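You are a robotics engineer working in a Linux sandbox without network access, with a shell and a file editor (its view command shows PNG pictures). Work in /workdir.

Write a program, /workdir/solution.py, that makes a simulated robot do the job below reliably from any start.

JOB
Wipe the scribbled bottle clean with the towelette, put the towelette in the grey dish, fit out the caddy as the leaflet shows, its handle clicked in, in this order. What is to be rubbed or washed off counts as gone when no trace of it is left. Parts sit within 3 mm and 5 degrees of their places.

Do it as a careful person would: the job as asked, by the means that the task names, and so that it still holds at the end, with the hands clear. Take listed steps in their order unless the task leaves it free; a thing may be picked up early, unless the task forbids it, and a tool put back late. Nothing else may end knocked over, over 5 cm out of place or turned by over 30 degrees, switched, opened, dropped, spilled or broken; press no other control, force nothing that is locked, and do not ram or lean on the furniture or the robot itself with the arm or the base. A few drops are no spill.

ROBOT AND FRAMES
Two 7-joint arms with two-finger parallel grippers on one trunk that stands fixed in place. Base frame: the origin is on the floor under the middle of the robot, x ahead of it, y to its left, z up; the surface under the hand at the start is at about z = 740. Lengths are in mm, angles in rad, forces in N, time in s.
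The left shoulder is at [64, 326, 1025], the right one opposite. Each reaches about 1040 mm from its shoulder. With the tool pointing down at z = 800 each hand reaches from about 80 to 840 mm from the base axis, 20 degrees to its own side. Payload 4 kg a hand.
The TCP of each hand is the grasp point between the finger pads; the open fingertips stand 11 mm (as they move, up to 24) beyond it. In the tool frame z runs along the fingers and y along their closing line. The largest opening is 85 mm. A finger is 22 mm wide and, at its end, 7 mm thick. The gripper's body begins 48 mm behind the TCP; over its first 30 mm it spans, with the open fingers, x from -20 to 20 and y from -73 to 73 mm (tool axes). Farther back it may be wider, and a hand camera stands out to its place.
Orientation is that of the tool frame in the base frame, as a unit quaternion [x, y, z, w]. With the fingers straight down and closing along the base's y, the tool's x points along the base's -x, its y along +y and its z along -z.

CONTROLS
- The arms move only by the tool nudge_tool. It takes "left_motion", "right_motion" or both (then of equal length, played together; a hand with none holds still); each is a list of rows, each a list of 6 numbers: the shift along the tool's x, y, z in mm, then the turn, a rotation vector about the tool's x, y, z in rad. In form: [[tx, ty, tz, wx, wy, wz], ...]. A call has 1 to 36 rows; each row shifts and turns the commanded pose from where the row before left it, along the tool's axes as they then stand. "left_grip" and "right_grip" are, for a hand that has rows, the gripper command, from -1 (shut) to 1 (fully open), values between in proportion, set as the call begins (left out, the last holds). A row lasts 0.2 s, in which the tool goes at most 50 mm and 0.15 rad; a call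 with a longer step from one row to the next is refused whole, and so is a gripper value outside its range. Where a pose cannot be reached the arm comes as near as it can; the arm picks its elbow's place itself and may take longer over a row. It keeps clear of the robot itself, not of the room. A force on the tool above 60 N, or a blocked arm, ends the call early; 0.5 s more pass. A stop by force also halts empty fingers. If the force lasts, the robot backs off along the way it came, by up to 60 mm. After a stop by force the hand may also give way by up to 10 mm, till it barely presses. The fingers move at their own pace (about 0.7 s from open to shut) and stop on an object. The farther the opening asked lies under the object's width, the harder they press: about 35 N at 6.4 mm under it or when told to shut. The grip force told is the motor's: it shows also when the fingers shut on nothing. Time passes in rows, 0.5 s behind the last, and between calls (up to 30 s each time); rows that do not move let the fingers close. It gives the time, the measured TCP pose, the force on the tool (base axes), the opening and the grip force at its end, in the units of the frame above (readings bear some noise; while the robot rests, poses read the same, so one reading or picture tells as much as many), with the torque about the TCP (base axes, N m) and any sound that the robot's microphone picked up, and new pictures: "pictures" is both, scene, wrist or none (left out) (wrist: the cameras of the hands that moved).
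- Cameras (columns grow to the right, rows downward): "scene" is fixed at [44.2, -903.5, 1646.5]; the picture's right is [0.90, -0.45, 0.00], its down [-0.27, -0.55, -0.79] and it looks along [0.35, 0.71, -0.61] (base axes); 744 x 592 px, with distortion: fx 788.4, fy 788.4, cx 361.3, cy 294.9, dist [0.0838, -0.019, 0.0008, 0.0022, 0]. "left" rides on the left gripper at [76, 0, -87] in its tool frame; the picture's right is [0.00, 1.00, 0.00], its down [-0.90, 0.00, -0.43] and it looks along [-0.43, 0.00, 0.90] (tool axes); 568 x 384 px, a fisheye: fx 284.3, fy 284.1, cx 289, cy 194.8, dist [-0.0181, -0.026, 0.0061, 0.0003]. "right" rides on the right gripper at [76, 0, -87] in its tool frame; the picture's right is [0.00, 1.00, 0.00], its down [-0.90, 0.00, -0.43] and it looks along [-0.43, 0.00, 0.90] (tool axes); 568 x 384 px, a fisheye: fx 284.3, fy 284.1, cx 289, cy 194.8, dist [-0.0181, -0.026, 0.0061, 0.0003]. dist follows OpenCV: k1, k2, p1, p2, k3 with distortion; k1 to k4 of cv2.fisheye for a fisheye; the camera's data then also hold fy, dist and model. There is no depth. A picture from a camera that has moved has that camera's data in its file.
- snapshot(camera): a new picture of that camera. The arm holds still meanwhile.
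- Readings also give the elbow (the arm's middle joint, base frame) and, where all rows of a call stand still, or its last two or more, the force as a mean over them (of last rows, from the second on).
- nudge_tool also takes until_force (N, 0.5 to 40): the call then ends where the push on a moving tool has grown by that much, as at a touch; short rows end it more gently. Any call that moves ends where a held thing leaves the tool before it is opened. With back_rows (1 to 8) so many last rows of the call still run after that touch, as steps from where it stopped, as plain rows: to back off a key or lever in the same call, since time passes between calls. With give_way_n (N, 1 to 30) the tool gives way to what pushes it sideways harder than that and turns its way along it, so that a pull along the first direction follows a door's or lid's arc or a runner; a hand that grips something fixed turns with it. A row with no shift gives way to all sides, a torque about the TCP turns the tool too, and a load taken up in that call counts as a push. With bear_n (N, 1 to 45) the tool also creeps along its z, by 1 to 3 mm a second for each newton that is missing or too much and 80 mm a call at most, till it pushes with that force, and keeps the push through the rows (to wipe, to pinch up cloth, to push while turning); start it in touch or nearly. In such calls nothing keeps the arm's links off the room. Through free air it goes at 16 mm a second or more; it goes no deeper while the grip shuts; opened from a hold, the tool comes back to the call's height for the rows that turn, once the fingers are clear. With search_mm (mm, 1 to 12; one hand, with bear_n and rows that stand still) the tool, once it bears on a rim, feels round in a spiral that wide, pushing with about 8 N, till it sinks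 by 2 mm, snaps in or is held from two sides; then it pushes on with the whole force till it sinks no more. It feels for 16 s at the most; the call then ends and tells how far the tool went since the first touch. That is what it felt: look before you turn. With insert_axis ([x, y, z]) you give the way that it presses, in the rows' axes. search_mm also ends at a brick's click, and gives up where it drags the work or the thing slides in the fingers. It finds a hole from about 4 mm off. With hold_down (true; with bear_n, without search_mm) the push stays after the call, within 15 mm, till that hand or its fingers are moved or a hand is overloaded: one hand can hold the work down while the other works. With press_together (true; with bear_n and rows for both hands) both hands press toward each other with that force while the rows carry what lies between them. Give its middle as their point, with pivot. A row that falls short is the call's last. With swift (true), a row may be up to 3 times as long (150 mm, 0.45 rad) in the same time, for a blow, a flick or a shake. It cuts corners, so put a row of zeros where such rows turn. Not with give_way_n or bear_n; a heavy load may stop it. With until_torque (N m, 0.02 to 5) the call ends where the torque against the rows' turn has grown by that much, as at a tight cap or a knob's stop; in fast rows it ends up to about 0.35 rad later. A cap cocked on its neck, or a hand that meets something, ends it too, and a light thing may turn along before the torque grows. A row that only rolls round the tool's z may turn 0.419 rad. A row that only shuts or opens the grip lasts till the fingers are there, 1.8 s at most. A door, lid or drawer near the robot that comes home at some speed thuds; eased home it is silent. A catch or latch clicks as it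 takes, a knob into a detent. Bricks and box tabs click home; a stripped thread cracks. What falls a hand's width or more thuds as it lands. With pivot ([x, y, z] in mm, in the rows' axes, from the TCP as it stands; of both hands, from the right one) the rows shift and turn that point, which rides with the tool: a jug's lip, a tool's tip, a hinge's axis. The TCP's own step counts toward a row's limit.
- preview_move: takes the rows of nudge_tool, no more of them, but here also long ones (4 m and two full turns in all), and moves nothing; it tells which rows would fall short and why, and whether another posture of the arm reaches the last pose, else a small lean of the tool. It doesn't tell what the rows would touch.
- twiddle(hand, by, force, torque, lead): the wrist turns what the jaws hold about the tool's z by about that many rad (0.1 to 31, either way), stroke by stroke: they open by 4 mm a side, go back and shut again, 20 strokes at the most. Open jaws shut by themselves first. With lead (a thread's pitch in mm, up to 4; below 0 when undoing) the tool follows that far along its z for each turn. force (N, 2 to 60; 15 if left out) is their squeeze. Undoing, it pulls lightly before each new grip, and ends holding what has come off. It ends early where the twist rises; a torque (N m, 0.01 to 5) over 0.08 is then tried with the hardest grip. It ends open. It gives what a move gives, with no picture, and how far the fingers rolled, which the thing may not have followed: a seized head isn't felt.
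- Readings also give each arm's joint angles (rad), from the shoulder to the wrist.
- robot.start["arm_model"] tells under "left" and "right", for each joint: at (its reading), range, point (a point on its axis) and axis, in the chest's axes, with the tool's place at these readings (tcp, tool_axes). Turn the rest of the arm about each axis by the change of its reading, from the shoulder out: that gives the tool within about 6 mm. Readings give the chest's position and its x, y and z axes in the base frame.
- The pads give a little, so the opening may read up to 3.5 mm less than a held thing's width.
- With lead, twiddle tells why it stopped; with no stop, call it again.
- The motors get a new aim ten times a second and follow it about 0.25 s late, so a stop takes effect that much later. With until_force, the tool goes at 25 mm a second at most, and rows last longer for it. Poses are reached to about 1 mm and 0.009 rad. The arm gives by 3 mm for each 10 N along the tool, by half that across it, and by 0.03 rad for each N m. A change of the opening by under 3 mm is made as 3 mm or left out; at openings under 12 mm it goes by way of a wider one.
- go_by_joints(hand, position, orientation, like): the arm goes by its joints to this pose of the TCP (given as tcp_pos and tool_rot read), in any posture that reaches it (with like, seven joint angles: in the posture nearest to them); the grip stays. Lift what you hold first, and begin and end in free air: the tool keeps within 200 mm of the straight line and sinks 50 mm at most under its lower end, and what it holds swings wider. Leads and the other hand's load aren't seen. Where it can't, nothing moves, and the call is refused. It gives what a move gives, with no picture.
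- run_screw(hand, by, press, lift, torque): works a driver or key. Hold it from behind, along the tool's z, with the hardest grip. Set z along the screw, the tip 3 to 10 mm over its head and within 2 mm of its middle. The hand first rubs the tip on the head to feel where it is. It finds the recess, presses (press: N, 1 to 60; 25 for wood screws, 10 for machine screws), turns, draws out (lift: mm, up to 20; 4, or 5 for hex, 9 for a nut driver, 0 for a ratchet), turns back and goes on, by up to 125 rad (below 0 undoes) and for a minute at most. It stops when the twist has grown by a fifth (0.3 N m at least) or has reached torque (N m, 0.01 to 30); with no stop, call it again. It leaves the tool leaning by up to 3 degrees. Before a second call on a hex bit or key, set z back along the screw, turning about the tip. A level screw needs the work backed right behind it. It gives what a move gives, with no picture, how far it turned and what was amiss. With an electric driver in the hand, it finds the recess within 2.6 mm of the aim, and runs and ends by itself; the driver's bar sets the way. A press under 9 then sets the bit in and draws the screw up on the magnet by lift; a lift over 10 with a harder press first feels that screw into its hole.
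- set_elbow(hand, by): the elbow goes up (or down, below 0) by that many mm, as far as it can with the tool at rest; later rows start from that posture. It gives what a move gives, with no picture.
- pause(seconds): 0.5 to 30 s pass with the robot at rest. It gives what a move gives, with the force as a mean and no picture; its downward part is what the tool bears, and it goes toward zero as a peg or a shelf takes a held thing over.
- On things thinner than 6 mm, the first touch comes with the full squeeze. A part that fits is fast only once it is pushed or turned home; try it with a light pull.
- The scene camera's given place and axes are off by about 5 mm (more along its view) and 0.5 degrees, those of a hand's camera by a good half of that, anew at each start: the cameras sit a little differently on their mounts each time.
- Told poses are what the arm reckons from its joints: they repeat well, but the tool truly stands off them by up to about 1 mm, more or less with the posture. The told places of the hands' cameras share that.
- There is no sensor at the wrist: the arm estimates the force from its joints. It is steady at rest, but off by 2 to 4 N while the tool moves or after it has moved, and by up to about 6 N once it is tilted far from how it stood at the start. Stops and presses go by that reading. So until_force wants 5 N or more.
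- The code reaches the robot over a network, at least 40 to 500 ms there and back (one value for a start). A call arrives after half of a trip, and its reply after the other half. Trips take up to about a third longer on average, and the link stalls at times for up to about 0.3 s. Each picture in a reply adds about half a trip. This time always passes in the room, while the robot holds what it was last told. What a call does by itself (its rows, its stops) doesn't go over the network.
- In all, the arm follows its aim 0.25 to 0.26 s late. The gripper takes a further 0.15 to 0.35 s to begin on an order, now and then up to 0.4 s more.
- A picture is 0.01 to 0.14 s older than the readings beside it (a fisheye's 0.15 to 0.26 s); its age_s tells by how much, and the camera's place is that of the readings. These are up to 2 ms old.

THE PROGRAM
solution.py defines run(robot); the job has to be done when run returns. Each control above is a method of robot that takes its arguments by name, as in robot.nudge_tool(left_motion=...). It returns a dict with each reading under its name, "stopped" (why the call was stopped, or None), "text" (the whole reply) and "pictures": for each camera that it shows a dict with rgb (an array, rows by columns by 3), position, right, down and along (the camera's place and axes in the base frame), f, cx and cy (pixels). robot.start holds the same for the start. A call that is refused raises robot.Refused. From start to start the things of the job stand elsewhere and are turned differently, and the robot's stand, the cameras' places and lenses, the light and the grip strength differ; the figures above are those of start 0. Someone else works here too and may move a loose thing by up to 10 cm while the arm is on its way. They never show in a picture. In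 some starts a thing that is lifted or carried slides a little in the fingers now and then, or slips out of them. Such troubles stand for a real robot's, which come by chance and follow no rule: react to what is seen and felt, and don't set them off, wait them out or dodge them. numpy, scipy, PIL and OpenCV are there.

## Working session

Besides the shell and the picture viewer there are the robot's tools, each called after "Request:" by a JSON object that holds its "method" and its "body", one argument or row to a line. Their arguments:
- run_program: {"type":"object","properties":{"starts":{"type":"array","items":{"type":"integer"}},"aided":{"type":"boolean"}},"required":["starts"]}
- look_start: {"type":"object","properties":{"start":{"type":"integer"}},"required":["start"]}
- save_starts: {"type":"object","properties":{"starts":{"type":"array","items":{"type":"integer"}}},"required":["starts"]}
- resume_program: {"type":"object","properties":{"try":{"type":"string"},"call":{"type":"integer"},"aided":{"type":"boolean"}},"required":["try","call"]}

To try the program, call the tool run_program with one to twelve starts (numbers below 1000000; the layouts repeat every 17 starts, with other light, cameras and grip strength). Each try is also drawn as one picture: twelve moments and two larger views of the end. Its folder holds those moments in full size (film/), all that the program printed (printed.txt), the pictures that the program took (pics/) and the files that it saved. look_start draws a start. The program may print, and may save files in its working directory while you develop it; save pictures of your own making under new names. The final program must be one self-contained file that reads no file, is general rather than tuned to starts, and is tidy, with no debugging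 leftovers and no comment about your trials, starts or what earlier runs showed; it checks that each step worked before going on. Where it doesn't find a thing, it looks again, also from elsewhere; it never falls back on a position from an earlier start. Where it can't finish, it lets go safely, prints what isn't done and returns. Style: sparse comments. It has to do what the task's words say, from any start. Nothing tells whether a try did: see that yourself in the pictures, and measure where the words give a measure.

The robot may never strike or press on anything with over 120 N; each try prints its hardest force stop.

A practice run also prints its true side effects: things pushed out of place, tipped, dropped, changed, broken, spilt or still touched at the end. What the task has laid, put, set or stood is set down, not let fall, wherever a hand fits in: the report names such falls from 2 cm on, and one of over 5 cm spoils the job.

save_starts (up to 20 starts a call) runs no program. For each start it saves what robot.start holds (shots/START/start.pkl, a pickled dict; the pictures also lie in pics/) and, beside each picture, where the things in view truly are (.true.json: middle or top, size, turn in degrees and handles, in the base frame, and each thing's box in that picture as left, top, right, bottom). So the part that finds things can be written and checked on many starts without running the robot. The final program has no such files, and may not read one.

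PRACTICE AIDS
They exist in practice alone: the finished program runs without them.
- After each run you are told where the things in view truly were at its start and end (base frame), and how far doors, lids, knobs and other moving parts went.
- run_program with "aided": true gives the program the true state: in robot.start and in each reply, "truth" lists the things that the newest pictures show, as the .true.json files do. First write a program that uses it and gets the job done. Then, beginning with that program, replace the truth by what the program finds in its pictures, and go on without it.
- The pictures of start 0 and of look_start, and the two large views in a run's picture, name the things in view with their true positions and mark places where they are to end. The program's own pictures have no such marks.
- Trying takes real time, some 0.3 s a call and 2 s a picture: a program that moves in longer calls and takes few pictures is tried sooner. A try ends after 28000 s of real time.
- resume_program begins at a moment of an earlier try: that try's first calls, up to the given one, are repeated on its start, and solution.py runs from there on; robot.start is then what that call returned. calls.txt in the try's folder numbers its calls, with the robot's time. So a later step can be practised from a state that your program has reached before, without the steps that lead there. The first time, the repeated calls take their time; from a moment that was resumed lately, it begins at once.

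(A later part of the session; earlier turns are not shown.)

```bash
cd /workdir/dev; cat src/50_plan.py
```

```text
# ---------------------------------------------------------------- planning

NUDGE_LIFT, TABLE_LIFT, SLOT_LIFT, LOOSE_LIFT, CADDY_LIFT = 3.0, 14.0, 30.0, 50.0, 82.0
SLIDE = 30.0
RELAY_COST = 3.0


def run_in(tool, length, count=6):
    return np.array([tool @ shift(0, 0, -d) for d in np.linspace(0, length, count)])


class Berth:
    """A pose of a thing, and what it costs each hand (rows) to hold it there by each grasp (columns).

    The costs go by reach at first; the room round a grasp is looked at only when that grasp is about to win.
    """

    def __init__(self, cell, thing, grasps, pose, lift, extra=0.0, leeway=0.0):
        self.cell, self.thing, self.grasps, self.pose, self.lift = cell, thing, grasps, pose, lift
        self.leeway = leeway
        self.tools = pose @ np.array([grasp.pose for grasp in grasps])
        backs = self.tools.copy()
        backs[:, :3, 3] -= self.tools[:, :3, 2] * [[grasp.run_in] for grasp in grasps]
        slack = np.array([np.min([hand.slack(T) for T in (self.tools, backs, raised(self.tools, lift))], 0)
                          for hand in cell.hands])
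        lean = np.arccos(np.clip(-self.tools[:, 2, 2], -1, 1))
        own = np.array([grasp.cost for grasp in grasps])
        self.cost = np.where(slack > 0.02, 5 * np.maximum(0.25 - slack, 0) + 0.2 * lean + own / 2, np.inf) + extra
        self.cost[[hand.load not in (None, thing) for hand in cell.hands]] = np.inf
        self.checked = np.zeros(self.cost.shape, bool)
        for i, hand in enumerate(cell.hands):
            if hand.load is thing:
                yaws = hand.unwound([state_of(hand.aim), state_of(self.tools[-1])])[:, 3]
                self.cost[i, -1] += 0.12 * abs(yaws[1] - yaws[0])

    def room(self, hand, grasp, absent=()):
        tool = self.pose @ grasp.pose
        rise = np.array([raised(tool, dz) for dz in np.linspace(0, self.lift, 4)])
        return min(hand.room(poses, opening, ignore=(self.thing, *absent), apart=None).min()
                   for poses, opening in ((run_in(tool, grasp.run_in), grasp.opening), (rise, grasp.width)))

    def check(self, i, j):
        """Adds the cost of tight room; tells whether it was known already."""
        if self.checked[i, j]:
            return True
        hand, grasp = self.cell.hands[i], self.grasps[j]
        room = self.room(hand, grasp)
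        free = room > 0.4 - self.leeway
        if free and hand.load is self.thing and grasp.pose is hand.grasp:
            free = hand.route(hand.aim, raised(self.tools[j], self.lift), hand.opening, hand.load, hand.grasp, None)
        self.cost[i, j] += 0.2 * max(7 - room, 0) if free else np.inf
        self.checked[i, j] = True
        return False

    def best(self, i, count):
        """The cheapest grasps of one hand."""
        while True:
            order = [j for j in np.argsort(self.cost[i])[:count] if np.isfinite(self.cost[i, j])]
            if all([self.check(i, j) for j in order]):
                return order


def link(source, targets, thorough=True):
    """The cheapest carry from a berth to one of the targets: (cost, hand's index, grasp's index, target)."""
    while True:
        totals = source.cost + np.array([target.cost for target in targets])
        k, i, j = np.unravel_index(totals.argmin(), totals.shape)
        if not thorough or not np.isfinite(totals[k, i, j]) or source.check(i, j) and targets[k].check(i, j):
            return totals[k, i, j], i, j, targets[k]


def cheapest(options, price):
    """The option of least price, and that price. price(option, thorough) is a lower bound unless it is thorough."""
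    bounds = [price(option, False) for option in options]
    best = np.inf, None
    for tried, k in enumerate(np.argsort(bounds)):
        if bounds[k] >= best[0] or tried > 12 and best[1] is not None:
            break
        best = min(best, (price(options[k], True), options[k]), key=lambda pair: pair[0])
    return best


class Planner(Cell):
    """Chooses hands, grasps and places to put things down between two grasps."""

    def lift_of(self, thing):
        if thing in self.waiting:
            return SLOT_LIFT
        if self.over_caddy(thing):
            return NUDGE_LIFT if self.nearly_placed(thing) else CADDY_LIFT
        return LOOSE_LIFT if thing.play is LOOSE else TABLE_LIFT

    def nearest_place(self, thing):
        local = inverse(self.caddy.pose) @ thing.pose
        return min(self.places[thing], key=lambda place: gap(place, local)[1])

    def misfit(self, thing):
        """How far a thing is from its place, in mm and rad."""
        local, place = inverse(self.caddy.pose) @ thing.pose, self.nearest_place(thing)
        angle = tilt_of(local) if thing.round else gap(place, local)[1]
        return np.linalg.norm(carry(local, thing.middle) - carry(place, thing.middle)), angle

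    def nearly_placed(self, thing):
        """Whether a toiletry stands in its own compartment."""
        return thing in self.bottles and tilt_of(thing.pose) < 0.1 and self.misfit(thing)[0] < 18

    def over_caddy(self, thing):
        return self.within_caddy(carry(thing.pose, thing.balls[:, :3])).any()

    def source(self, thing):
        """The berth that a thing is in; for a thing in hand, the grasp as measured is its last column."""
        hand = self.holder(thing)
        if hand is None:
            failures = np.array([grasp.failures for grasp in thing.grasps])
            return Berth(self, thing, thing.grasps, thing.pose, self.lift_of(thing), 1.2 * failures, thing.leeway)
        held = copy.copy(hand.hold)
        held.pose = hand.grasp
        source = Berth(self, thing, [*thing.grasps, held], thing.pose, 0.0, np.inf)
        source.cost[self.hands.index(hand), -1] = 0.0
        source.checked[:] = True
        return source

    def targets(self, source, goals, lift, role):
        extra = np.array([1.2 * grasp.failures if grasp.role == role else np.inf for grasp in source.grasps])
        return [Berth(self, source.thing, source.grasps, pose, lift, extra + cost) for pose, cost in goals]

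    def spoilt(self, points):
        """The extra cost of places on the table near to those where something went wrong."""
        away = np.linalg.norm(points[:, None, :2] - np.reshape(self.failed_spots, (-1, 2)), axis=-1)
        return np.maximum(1.5 - away / 70, 0).sum(1)

    def free_spots(self, thing, count=14, spacing=75, least=45, ignore=()):
        """Open places on the table, each with a cost, the best first."""
        spots = np.stack(np.meshgrid(np.arange(300, 760, 20), np.arange(-420, 421, 20), TABLE + 3), -1).reshape(-1, 3)
        room = np.minimum(self.distance(spots, np.zeros(len(spots)), (thing, *ignore), 0.0),
                          self.inside_table(spots) - 30)
        cost = np.maximum(120 - room, 0) / 50 + np.linalg.norm(spots[:, :2] - (440, 0), axis=1) / 500
        cost += np.where(room < least, np.inf, self.spoilt(spots))
        chosen = []
        while len(chosen) < count and np.isfinite(cost.min()):
            chosen.append((spots[cost.argmin(), :2], cost.min()))
            cost[np.linalg.norm(spots[:, :2] - chosen[-1][0], axis=1) < spacing] = np.inf
        return chosen

    def relays(self, source, rests):
        """Berths on the open table."""
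        thing, berths = source.thing, []
        for spot, cost in self.free_spots(thing):
            cost += np.linalg.norm(spot - thing.centre[:2]) / 700 + 0.3 * self.random.random()
            for pose in np.concatenate([self.resting([spot], rest, thing.middle, 8) for rest in rests]):
                points = carry(pose, thing.balls[:, :3])
                free = self.distance(points, thing.balls[:, 3], (thing,), 0.0).min()
                if free > 15 and self.inside_table(points).min() > 30:
                    berths.append(Berth(self, thing, source.grasps, pose, TABLE_LIFT + SLIDE, cost / 2))
        return berths

    def plan(self, thing, goals, lift, role):
        """The next move toward one of the goals, each a pose and a cost.

        A move is (kind, hand, grasp, pose of the thing, the other hand's grasp).
        """
        source = self.source(thing)
        goals = self.targets(source, goals, lift, role)
        upright_rest = thing in self.bottles

        def move(kind, carried):
            _, i, j, berth = carried
            return kind, self.hands[i], source.grasps[j], berth.pose, None

        direct = link(source, goals)
        if direct[0] < RELAY_COST:
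            return move('goal', direct)
        if upright_rest:
            cost, relay = cheapest(self.relays(source, thing.rests[:1]), lambda berth, thorough:
                                   link(source, [berth], thorough)[0] + link(berth, goals, thorough)[0])
            if cost + 1 < direct[0]:
                return move('rest', link(source, [relay]))
        if np.isfinite(direct[0]) and (upright_rest or direct[0] < 2 * RELAY_COST):
            return move('goal', direct)
        handed = None if upright_rest else self.hand_over(source, goals)
        if handed:
            return handed
        if np.isfinite(direct[0]):
            return move('goal', direct)
        for rests in (thing.rests[:1], thing.rests[1:]):
            aside = self.aside(source, rests)
            if aside:
                return move('rest', aside)
        handed = self.hand_over(source, self.relays(source, thing.rests)[::5]) if self.holder(thing) else None
        if handed:
            return handed
        self.stuck = thing
        raise NoWay(f'there is no way to move the {thing.name}')

    def aside(self, source, rests):
        """A carry to an open place where the thing is easy to take again."""
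        def price(berth, thorough):
            choices = np.minimum(np.isfinite(berth.cost).mean(1), 0.4).sum()
            return link(source, [berth], thorough)[0] + 6 * (0.8 - choices)

        berth = cheapest(self.relays(source, rests), price)[1] if rests else None
        return berth and link(source, [berth])

    def blocker(self, thing):
        """The neighbour that most keeps the fingers from a thing and can be put aside, or None."""
        source, points = self.source(thing), carry(thing.pose, thing.balls[:, :3])
        near = [other for other in (*self.bottles, *self.slots)
                if other is not thing and not self.holder(other) and (other in self.bottles or other not in self.fitted)
                and other.distance(carry(inverse(other.pose), points)).min() < 130]
        choices = [(self.hands[i], source.grasps[j]) for i, j in np.argwhere(np.isfinite(source.cost))]
        choices = [choice for choice in choices if source.room(*choice, near) > -thing.leeway - 1]

        def room(*absent):
            return max((min(source.room(*choice, absent), 3) for choice in choices), default=0)

        gains = {other: room(other) - room() for other in near}
        for other in sorted(near, key=gains.get, reverse=True):
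            if gains[other] > 2 and self.aside(self.source(other), other.rests[:1]):
                return other
        return None

    def pulls(self, thing):
        """Shifts along the table that bring a lying thing to more room or nearer, the best first."""
        points, radii = carry(thing.pose, thing.balls[:, :3]) + 3 * UP, np.maximum(thing.balls[:, 3], 4)
        least, options = np.minimum(self.distance(points, radii, (thing,), 0.0), 0) - 1.5, []
        for way in map(heading, np.arange(24) * math.pi / 12 + yaw_of(thing.pose)):
            for pull in np.arange(7, 250, 7)[:, None] * way:
                free = self.distance(points + pull, radii, (thing,), 0.0)
                if (free < least).any() or self.inside_table(points + pull).min() < 30:
                    break
                spot = (thing.centre + pull)[:2]
                reach = min(np.linalg.norm(spot - hand.shoulder[:2]) for hand in self.hands)
                cost = 0.04 * np.linalg.norm(pull) + 0.03 * np.linalg.norm(spot - (480, 0)) + 0.3 * max(reach - 660, 0)
                cost += 4 * self.random.random() - np.minimum(free, 45).mean() - min(free.min(), 30) / 2
                if np.linalg.norm(pull) > 15:
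                    options.append((cost, pull))
        return [pull for _, pull in sorted(options, key=lambda option: option[0])]

    def presses(self, thing):
        """Hands and tools with shut fingertips on top of a lying thing."""
        grips = [(0, 0, 130), (124.5, 0, 70), (-124.5, 0, 70)] if thing is self.handle else [thing.middle]
        grips += [(s * (thing.half[0] - 15), 0, z) for s in (1, -1) for z in (28, 12, 44) if thing in self.dividers]
        for grip in carry(thing.pose, grips):
            above = carry(inverse(thing.pose), grip + 200 * UP)
            top = grip + (200 - min(box_hits(above, -thing.pose[2:3, :3], thing.boxes)[0], 200)) * UP
            for hand in self.hands:
                leans = [size * heading(hand.bearing(top) - math.pi / 2 + side)
                         for size, side in ((0, 0), (-0.25, 0), *itertools.product((0.3, 0.6, 0.9), (0, 0.8, -0.8)))]
                for lean, k in itertools.product(leans, range(8)):
                    tool = hanging(top, k * math.pi / 4, lean) @ shift(0, 0, -tip_reach(0))
                    tool[2, 3] += 9 * np.linalg.norm(tool[2, :2])
                    if hand.load is None and top[2] < TABLE + 65 and self.free_to_press(hand, tool, thing):
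                        yield hand, tool

    @staticmethod
    def free_to_press(hand, tool, thing):
        poses = run_in(raised(tool, 8), 50, 2)
        return hand.slack(poses).min() > 0.03 and hand.room(poses, 0.0, ignore=(thing,), apart=None).min() > 3

    def dragging(self, thing):
        """A hand, its tool pressing on a lying thing, and the shift to drag it by; or None."""
        presses = list(self.presses(thing))
        for pull in self.pulls(thing)[:60]:
            for hand, tool in presses:
                if all(self.free_to_press(hand, shift(t * pull) @ tool, thing) for t in (1, 0.5, 0.25, 0.75)):
                    return hand, tool, pull
        return None

    def hand_over(self, source, goals):
        """A move that passes the thing from one hand to the other, in the air."""
        options = []
        for i in (0, 1):
            takes = {k: goal.cost[1 - i, k] for goal in goals for k in goal.best(1 - i, 8)}
            options += [(source.cost[i, j] + cost, i, j, k) for j in source.best(i, 14) for k, cost in takes.items()]
        tries = 0
        for _, i, j, k in sorted(options):
            given, taken = source.grasps[j], source.grasps[k]
            if tries < 25 and self.fingers_apart(given, taken) > 3:
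                tries += 1
                pose = self.meeting(source.thing, self.hands[i], given, taken)
                if pose is not None:
                    return 'pass', self.hands[i], given, pose, taken
        return None

    @staticmethod
    def fingers_apart(given, taken):
        """The least gap between two grippers while one comes in and the other goes."""
        def balls(grasp, opening, length):
            shape = hand_balls(opening)
            poses = run_in(grasp.pose, length, 4 if length else 1)
            return carry(poses, shape[:, :3]).reshape(-1, 3), np.tile(shape[:, 3], len(poses))

        return min(ball_gaps(balls(a, a.width, 0), balls(b, b.opening, b.run_in)).min()
                   for a, b in ((given, taken), (taken, given)))

    def meeting(self, thing, giver, given, taken, count=4000):
        """A low pose in the air at which both hands reach the thing, or None."""
        taker, draw = giver.other, self.random
        between_tools = unit(given.pose[:3, 2] + taken.pose[:3, 2])
        level = Rotation.align_vectors([-UP], [between_tools])[0]
        turns = (Rotation.from_rotvec(draw.normal(size=(count, 3)) * (0.3, 0.3, 0))
                 * Rotation.from_rotvec(draw.uniform(-math.pi, math.pi, (count, 1)) * UP) * level)
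        points = draw.uniform((350, -200, TABLE + 60), (620, 200, TABLE + 280), (count, 3))
        poses = stacked(turns, points - turns.apply(thing.middle))
        slack = np.min([hand.slack(poses @ grasp.pose @ shift(0, 0, -back))
                        for hand, grasp in ((giver, given), (taker, taken)) for back in (0, grasp.run_in)], 0)
        cost = 6 * np.maximum(0.3 - slack, 0) + (points[:, 2] - TABLE) / 150 + np.abs(points[:, 0] - 480) / 300
        for pose in [poses[k] for k in np.argsort(cost) if slack[k] > 0.06][:80]:
            ways = [(hand, run_in(pose @ grasp.pose, grasp.run_in, 3), grasp.opening)
                    for hand, grasp in ((giver, given), (taker, taken))]
            if giver.room(ways[0][1][:1], given.width, thing, given.pose, apart=None)[0] < 25:
                continue
            if min(hand.room(*way, ignore=(thing,), apart=None).min() for hand, *way in ways) < 18:
                continue
            first, second = (hand.swept(*way) for hand, *way in ways)
            arm = first[1] > 35
            if ball_gaps((first[0][arm], first[1][arm]), second).min() > 25:
                return pose
        return None
```

```bash
cd /workdir/dev; cat src/35_finding.py
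```

```text
# ---------------------------------------------------------------- finding things

FACE_X, FACE_Z = np.arange(-16, 16.1, 0.5), np.arange(3, 93, 0.5)
MOUNT_PLAY = np.array([2.5, 2.5, 4, 0.005, 0.005, 0.005])


def twist(steps):
    return stacked(Rotation.from_rotvec(steps[..., 3:].reshape(-1, 3)), steps[..., :3].reshape(-1, 3))


def twist_rows(T, points, ways):
    """How a twist of the frame T moves the points along the ways."""
    local, ways = carry(inverse(T), points), ways @ T[:3, :3]
    return np.c_[ways, np.cross(local, ways)]


class Sight:
    """What one view can tell about one thing, given what else is known to stand in it."""

    def __init__(self, view, thing, others):
        self.view, self.thing = view, thing
        self.near = view.robot
        self.trust = np.where(view.over_table, 1.0, 0.1 if thing.colour in (PALE, PRINT) else 0.6)
        for other in others:
            if other.pose is not None and other.since <= view.number:
                view.depth(other)
            if other in view.depths:
                depth = view.depths[other][1]
                self.near = np.minimum(self.near, depth)
                if other.colour in (thing.colour, PRINT):
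                    covered = ndimage.binary_dilation(np.isfinite(depth))
                    self.trust[covered] = 0.4 if other.colour == PRINT and thing.colour != PALE else 0.1

    def samples(self, poses):
        """For each pose: where the thing's sample points fall in the picture, and how many pixels each stands for."""
        thing, view = self.thing, self.view
        seen_from = (inverse(view.pose) @ poses).astype(np.float32)
        turned = seen_from[:, :3, :3].transpose(0, 2, 1)
        points = thing.points.astype(np.float32) @ turned + seen_from[:, None, :3, 3]
        facing = -np.einsum('nsi,nsi->ns', thing.normals.astype(np.float32) @ turned, points)
        distance = np.sqrt(np.einsum('nsi,nsi->ns', points, points))
        u, v, shown = view.camera.project(points)
        shown &= (facing > 0) & (coarse(self.near, u, v) > distance - 8)
        return u, v, shown * facing * thing.patch * view.camera.focal[0] ** 2 / np.maximum(distance, 60) ** 3

    def evidence(self, poses):
        """For each pose: the pixels that fit the thing less those that don't, and all that should show it."""
        u, v, pixels = self.samples(poses)
        fit = 2 * View.match[self.view.code(u, v), self.thing.colours] - 1
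        return (pixels * np.where(fit > 0, fit * coarse(self.trust, u, v), fit)).sum(1), pixels.sum(1)

    def haze(self):
        """For each of the thing's colours: how near every fourth pixel is to a trusted one of that colour."""
        haze = np.zeros((*self.trust.shape, PRINT + 1), np.float32)
        for colour in np.unique(self.thing.colours):
            fit = cv2.resize(View.match[self.view.codes, colour], self.trust.shape[::-1], interpolation=cv2.INTER_AREA)
            haze[..., colour] = np.exp(-ndimage.distance_transform_edt(fit * self.trust < 0.45) / 4)
        return haze

    def rough_evidence(self, poses):
        """Like the evidence, but it grows already as a thin thing comes near its place."""
        u, v, pixels = self.samples(poses)
        return (pixels * (self.haze[(v / 4).astype(int), (u / 4).astype(int), self.thing.colours] - 0.45)).sum(1)

    def bareness(self, pose):
        """The share of the thing's place in the picture that shows the table's wood instead."""
        u, v, pixels = self.samples(pose[None])
        pixels = pixels * (self.thing.colours != BROWN)
        return (pixels * View.table[self.view.code(u, v), WOOD]).sum() / max(pixels.sum(), 450)

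    def skin(self, pose, points, normals):
        """The colours at points of the thing's surface, and how squarely each is seen."""
        view = self.view
        toward = carry(inverse(pose), view.eye) - points
        u, v, shown = view.project(carry(pose, points))
        shown &= coarse(self.near, u, v) > np.linalg.norm(toward, axis=-1) - 8
        rgb = cv2.remap(view.rgb(), u.astype(np.float32), v.astype(np.float32), cv2.INTER_LINEAR)
        return rgb, shown * np.maximum((unit(toward) * normals).sum(-1), 0)

    def marks(self, pose):
        """Where thin light lines lie on the front of the scribbled bottle, and where that can be told."""
        x, z = np.meshgrid(FACE_X, FACE_Z)
        bulge = np.clip((np.abs(x) - 10) / 17, 0, 1)
        rgb, square = self.skin(pose, np.dstack([x, -1 - 15 * np.sqrt(1 - bulge ** 2), z]), (0, -1, 0))
        level = np.log(cv2.GaussianBlur(rgb[..., 1], (0, 0), 0.8) + 12)
        clear = ndimage.minimum_filter(square, (13, 5)) > 0.2
        return clear * (level - ndimage.grey_opening(ndimage.median_filter(level, 3), (19, 1))), clear

    def edges(self, pose):
        """Points of the outline, of colour borders and of a top's rim, their outward ways, and both colours."""
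        thing, view = self.thing, self.view
        eye = carry(inverse(pose), view.eye)
        toward = unit(eye - thing.edge_points)
        front = np.einsum('nfi,ni->nf', thing.edge_faces[..., :3], toward) > 0
        colours = thing.edge_faces[..., 3].astype(int)
        crown = (thing.edge_points[:, 2] > thing.crown) & (toward[:, 2] > 0.3)
        border = front.all(1) & ((colours[:, 0] != colours[:, 1]) | crown)
        across = np.cross(toward, thing.edge_runs)
        length = np.linalg.norm(across, axis=1)
        keep = ((front[:, 0] != front[:, 1]) | border) & (length > 0.3 * np.linalg.norm(thing.edge_runs, axis=1))
        points, border, length = thing.edge_points[keep], border[keep], length[keep]
        ways = unit(across[keep]) * np.where(front[keep, :1], 1, -1)
        inner = np.where(front[keep, 0], *colours[keep].T)
        outer = np.where(border, colours[keep, 1], -1)
        distance = np.linalg.norm(points - eye, axis=1)
        beside = box_hits(eye, unit(points + 3 * ways - eye), thing.boxes, -0.5, 0.3)
        keep = border | np.isinf(beside) | ((beside > distance - 6) & (inner != thing.colour))
        points, ways = carry(pose, points), ways @ pose[:3, :3].T
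        u, v, shown = view.project(points)
        keep &= shown & (coarse(ndimage.minimum_filter(self.near, 3), u, v) > distance - 8)
        return points[keep], ways[keep], inner[keep], outer[keep], length[keep]

    def measure(self, pose, reach):
        """Looks across each edge for the place where it truly lies.

        Returns the points, their outward ways in pixels a millimetre, the pixels that each is off, and weights.
        """
        view = self.view
        points, ways, inner, outer, length = self.edges(pose)
        if not len(points):
            return points, ways, length, length
        scale = view.camera.focal[0] / np.linalg.norm(points - view.eye, axis=1)[:, None]
        steps = np.arange(-reach - 3, reach + 3.5)
        u, v, shown = view.project(points[:, None] + steps[:, None] * (ways / scale)[:, None])
        codes = view.code(u, v)
        own = np.where(outer[:, None] < 0, View.rim[codes, inner[:, None]],
                       (1 + View.table[codes, inner[:, None]] - View.table[codes, outer[:, None]]) / 2)
        pixels = cv2.remap(view.raw, u.astype(np.float32), v.astype(np.float32), cv2.INTER_LINEAR)
        own = np.where((inner == outer)[:, None], 2.5 * np.log(pixels.sum(-1) + 30.0), own)
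        drop = (own[:, 1:-5] + own[:, 2:-4] - own[:, 4:-2] - own[:, 5:-1]) / 2
        best = (drop * np.exp(-0.5 * (steps[3:-3] / (reach + 1)) ** 2)).argmax(1)
        rows = np.arange(len(points))
        window = rows[:, None], best[:, None] + np.arange(7)
        rgb = pixels[window] ** 2.0
        slope = np.einsum('nsi,ni->ns', np.diff(rgb, axis=1), unit(rgb[:, 5] - rgb[:, 1]))
        slope = np.maximum(slope * (0.5, 1, 1, 1, 1, 0.5), 0) ** 2 + 1e-6
        off = best - reach + slope @ (np.arange(6) - 2.5) / slope.sum(1)
        found = (drop[rows, best] > 0.3) & shown.all(1)
        return points, ways * scale, off, found * np.minimum(length * scale[:, 0] / 4, 1)


class Scene:
    """The things of the job, the pictures of them, and the search for their poses."""

    def __init__(self):
        self.bottles = make_bottles()
        self.scribbled, self.oil, _, self.tube = self.bottles[:4]
        self.dividers = (make_divider('long divider', 113.5), make_divider('first short divider', 69.5),
                         make_divider('second short divider', 69.5))
        self.handle, self.caddy, self.dish = make_handle(), make_caddy(), make_dish()
        self.stand, self.leaflet, self.towelette = make_stand(), make_leaflet(), make_towelette()
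        self.slots = dict(zip((self.handle, *self.dividers),
                              (shift(0, 60, 6), shift(0, 20, 5), shift(0, -20, 5), shift(0, -60, 5))))
        self.things = [self.leaflet, self.caddy, self.dish, self.stand, self.towelette, *self.slots, *self.bottles]
        self.views = []
        self.count = 0
        self.table_sides = None
        self.random = np.random.default_rng(1)

    def add_view(self, camera, picture, tcp, balls):
        view = View(camera, picture, tcp, balls, self.count)
        if self.table_sides is not None:
            view.over_table = self.inside_table(view.ground()) > 6
        self.count += 1
        self.views = self.views[-15:] + [view]
        return view

    def inside_table(self, points):
        return -(points[..., :2] @ self.table_sides[:, :2].T + self.table_sides[:, 2]).max(-1)

    def find_table(self, views):
        grid = np.stack(np.meshgrid(np.arange(100, 1200, 8), np.arange(-800, 1000, 8), TABLE), -1)[:, :, 0]
        wood = np.zeros(grid.shape[:2])
        for view in views:
            u, v, shown = view.project(grid)
            wood = np.maximum(wood, shown * View.table[view.code(u, v), WOOD])
        labels, count = ndimage.label(ndimage.binary_opening(wood > 0.8, np.ones((4, 4))))
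        if not count:
            raise Trouble('the table is not in view')
        top = labels == 1 + np.bincount(labels.ravel())[1:].argmax()
        self.table_sides = ConvexHull(grid[top][:, :2]).equations
        for view in self.views:
            view.over_table = self.inside_table(view.ground()) > 6

    def sights(self, thing, views):
        return [Sight(view, thing, [other for other in self.things if other is not thing]) for view in views]

    @staticmethod
    def score(sights, poses, rough=False):
        return np.concatenate([sum(sight.rough_evidence(some) if rough else sight.evidence(some)[0] for sight in sights)
                               for some in np.array_split(poses, 1 + len(poses) // 400)])

    @staticmethod
    def agreement(sights, pose):
        """The share of a thing's pixels that fit, from -1 to 1, and their number."""
        fit, pixels = np.sum([sight.evidence(pose[None]) for sight in sights], 0)[:, 0]
        return fit / max(pixels, 1), pixels

    def spots(self, sights, probes, size, around=None, radius=np.inf, count=8):
        """Places over which the views agree with the probes, each a height and a colour."""
        heights, colours = np.array(probes).T
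        grid = np.stack(np.meshgrid(np.arange(150, 1050, 8), np.arange(-650, 700, 8), heights), -1)
        valid = self.inside_table(grid[:, :, 0]) > 0
        if around is not None:
            valid &= np.linalg.norm(grid[:, :, 0, :2] - around[:2], axis=-1) < radius
        votes, points = np.zeros(valid.shape), grid[valid]
        for sight in sights:
            u, v, shown = sight.view.project(points)
            shown &= coarse(sight.near, u, v) > np.linalg.norm(points - sight.view.eye, axis=-1) - 25
            fit = View.match[sight.view.code(u, v), colours.astype(int)]
            votes[valid] += (shown * (fit * coarse(sight.trust, u, v) - 0.4 * (1 - fit))).sum(1)
        votes = ndimage.gaussian_filter(np.maximum(votes, 0), max(size / 16, 0.8))
        peaks = np.argwhere((votes == ndimage.maximum_filter(votes, 2 * round(size / 16) + 3)) & (votes > 0))
        peaks = peaks[np.argsort(-votes[tuple(peaks.T)])[:count]]
        return grid[peaks[:, 0], peaks[:, 1], 0, :2]

    @staticmethod
    def resting(spots, rest, middle, yaws=12):
        """Poses of a thing at rest, with a point of it over each spot."""
        rest = shift(*-carry(rest, middle)[:2], 0) @ rest
        return np.array([upright(x, y, TABLE, 2 * math.pi * k / yaws) @ rest
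                         for x, y in spots for k in range(yaws)]).reshape(-1, 4, 4)

    def climb(self, sights, poses, steps, rounds=11, rough=False):
        """Improves the best of the poses by ever smaller random steps, and returns the winner."""
        middle = sights[0].thing.middle
        scores = self.score(sights, poses, rough)
        for k in range(rounds):
            best = np.argsort(-scores)[:max(round(20 * 0.72 ** k), 2)]
            poses, brood = poses[best], 14 + 2 * k
            draws = self.random.normal(size=(len(poses), brood, 6)) * steps * 0.76 ** k
            draws *= self.random.random(draws.shape) < 0.7
            draws[:, 0] = 0
            moves, young = twist(draws), np.repeat(poses, brood, 0)
            centres = carry(young, middle[None])[:, 0]
            moves[:, :3, 3] += centres - np.einsum('nij,nj->ni', moves[:, :3, :3], centres)
            young = moves @ young
            scores = self.score(sights, young, rough).reshape(-1, brood)
            poses, scores = young[np.arange(len(poses)) * brood + scores.argmax(1)], scores.max(1)
        return poses[scores.argmax()]

    def adjust(self, fits, reaches=(6, 4, 2, 2), cameras=()):
        """Fits outlines by least squares. Each fit is (sights, pose, pivot, play of a twist about the pivot).

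        The mounts of the cameras named are corrected too. Returns the poses.
        """
        play = np.concatenate([fit[3] for fit in fits] + [MOUNT_PLAY] * len(cameras))
        state = np.zeros((len(fits) + len(cameras), 6))
        for row, camera in zip(state[len(fits):], cameras):
            row[:] = *camera.correction[:3, 3], *rotvec(camera.correction)
        poses = [fit[1] for fit in fits]
        for reach in reaches:
            blocks, offs, weights = [np.zeros((0, len(play)))], [[]], [[]]
            for i, (sights, _, pivot, _) in enumerate(fits):
                for sight in sights:
                    points, ways, off, weight = sight.measure(poses[i], reach)
                    rows = np.zeros((len(off), *state.shape))
                    rows[:, i] = twist_rows(pivot, points, ways)
                    if sight.view.camera in cameras:
                        rows[:, len(fits) + cameras.index(sight.view.camera)] = -twist_rows(sight.view.pose, points, ways)
                    blocks.append(rows.reshape(len(off), len(play)))
                    offs.append(off)
                    weights.append(weight * min(1, 30 / max(weight.sum(), 1)))
            rows, off, weight = np.vstack(blocks), np.concatenate(offs), np.concatenate(weights)
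            step = np.zeros(len(play))
            for width in reach * np.array([0.8, 0.5, 0.35, 0.35]):
                pull = weight / (1 + ((off - rows @ step) / width) ** 2) / 0.7 ** 2
                step = np.linalg.solve(rows.T * pull @ rows + np.diag(play ** -2.0),
                                       rows.T @ (pull * off) - state.ravel() / play ** 2)
            state += step.reshape(state.shape)
            moves = twist(state)
            poses = [pivot @ move @ inverse(pivot) @ pose for move, (_, pose, pivot, _) in zip(moves, fits)]
            for camera, move in zip(cameras, moves[len(fits):]):
                camera.correction = move
        return poses

    @staticmethod
    def outline_share(sights, pose):
        """The share of a thing's plain edges that are found where they should be, or None if there are too few.

        It is less where the edges that face one way are missing.
        """
        hits, facing = [], []
        for sight in sights:
            points, ways, off, weight = sight.measure(pose, 2)
            hit = (weight > 0) & (np.abs(off) < 1.6)
            plain = hit | (coarse(sight.trust, *sight.view.project(points)[:2]) > 0.2)
            hits.append(hit[plain])
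            facing.append(np.abs(ways[plain] @ pose[:3, :3]).argmax(1))
        hits, facing = np.concatenate(hits), np.concatenate(facing)
        if len(hits) < 10:
            return None
        return min([hits.mean()] + [2 * hits[facing == k].mean() for k in range(3) if (facing == k).sum() > 14])

    def borne_out(self, sights, pose, least=0.3):
        """Whether the pictures show the thing in this pose, as far as they can tell."""
        outline = self.outline_share(sights, pose)
        if outline is not None:
            return outline >= least
        return max(sight.bareness(pose) for sight in sights) < 0.4

    def tab_checked(self, sights, pose):
        """A divider's pose, turned over if its tab shows at the other long edge."""
        poses = np.array([pose, pose @ shift(0, 0, 56) @ turn(math.pi, 0, 0)])
        return poses[(self.score(sights, poses) + (40, 0)).argmax()]

    def search(self, thing, views, around=None, radius=np.inf, rests=None):
        """The best pose of a thing that rests on the table, and how well it fits."""
        sights, poses = self.sights(thing, views), []
        for rest in rests or thing.rests[:1]:
            points = carry(rest, thing.points)
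            axis = carry(rest, thing.middle) * np.c_[np.ones((4, 2)), (0.25, 0.8, 1.4, 1.95)]
            colours = thing.colours[np.linalg.norm(points - axis[:, None], axis=-1).argmin(1)]
            spots = self.spots(sights, np.c_[TABLE + axis[:, 2], colours], np.sort(thing.half)[1], around, radius)
            poses.append(self.resting(spots, rest, thing.middle))
        poses = np.concatenate(poses)
        if not len(poses):
            return None, -1
        size = min(max(thing.half.max() / 6, 10), 25)
        pose = self.climb(sights, poses, np.array([size, size, 0, 0, 0, 0.25]))
        return pose, self.agreement(sights, pose)[0]

    def tumbled(self, sights, around, radius, last):
        """Likely poses of a thing that may lean or lie on something in any way."""
        thing = sights[0].thing
        anchor = np.array([0, 0, 130.0]) if thing is self.handle else thing.middle
        colour = PALE if thing is self.handle else thing.colour
        turns = Rotation.random(260, random_state=self.random)
        seeds = [stacked(turns, (x, y, z) - turns.apply(anchor))
                 for z in TABLE + np.array([10, 30, 50, 75, 105, 140])
                 for x, y in self.spots(sights, [(z, colour)], 20, around, radius, 4)]
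        seeds += [] if last is None else [[raised(last, dz) for dz in range(-100, 1, 4)]]
        poses = np.concatenate([*seeds, np.zeros((0, 4, 4))])
        poses = poses[carry(poses, thing.points[::6])[..., 2].min(1) > TABLE - 25]
        if not len(poses):
            return []
        steps = np.array([12, 12, 12, 0.3, 0.3, 0.3])
        found = [self.climb(sights, poses, steps, 15)]
        for _ in range(3):
            if len(poses):
                rough = self.climb(sights, poses, 1.5 * steps, 10, True)
                found.append(self.climb(sights, rough[None], steps / 2.5, 12))
                poses = poses[np.linalg.norm(carry(poses, anchor[None])[:, 0] - carry(rough, anchor), axis=1) > 45]
        return found

    def cloth_heap(self, pose, views):
        """The middle of the pale patch on the table near a pose, or None."""
        steps = np.arange(-110, 111, 4)
        grid = pose[:3, 3] + np.stack(np.meshgrid(steps, steps, 6), -1)[:, :, 0]
        votes = np.zeros(grid.shape[:2])
        for sight in self.sights(self.towelette, views):
            u, v, shown = sight.view.project(grid)
            shown &= coarse(sight.near, u, v) > np.linalg.norm(grid - sight.view.eye, axis=-1) - 10
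            fit = 2 * View.match[sight.view.code(u, v), PALE] - 1
            votes += shown * np.where(fit > 0, fit * (coarse(sight.trust, u, v) > 0.5), 1.5 * fit)
        depth = ndimage.distance_transform_edt(np.pad(votes > 0.3, 1))[1:-1, 1:-1]
        return grid[depth > 0.75 * depth.max()].mean(0) if depth.max() > 3.5 else None

    def find_leaflet(self, views):
        """The leaflet leans back at the far side of the table."""
        sights = self.sights(self.leaflet, views)
        poses = np.array([upright(x, y, TABLE, yaw - math.pi / 2) for x in range(700, 1100, 30)
                          for y in range(-400, 500, 40) for yaw in (-0.3, 0, 0.3)])
        return self.climb(sights, poses, np.array([20, 25, 0, 0, 0, 0.12]))

    def find_kit(self, views, members):
        """Finds the stand by the parts that wait in it."""
        kit = make_kit({thing: self.slots[thing] for thing in members})
        others = [thing for thing in self.things if thing is not self.stand and thing not in members]
        sights = [Sight(view, kit, others) for view in views]
        sleeve = carry(self.slots[self.handle], (0, 0, 130))
        spots = self.spots(sights, [(TABLE + sleeve[2], PALE)], 24, count=12)
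        groups = [] if self.stand.pose is None else [self.stand.pose[None]]
        around = np.array([(x, y) for x in (-7, 0, 7) for y in (-7, 0, 7)])
        groups += [self.resting(spot + around, np.eye(4), sleeve, 48) for spot in spots[:3]]
        groups += [self.resting(spots[3:], np.eye(4), sleeve, 48)] if len(spots) > 3 else []
        if not groups:
            return None, -1
        poses = np.array([self.climb(sights, group, np.array([12, 12, 0, 0, 0, 0.08]), 13) for group in groups])
        pose = poses[self.score(sights, poses).argmax()]
        return pose, self.agreement(sights, pose)[0]
```

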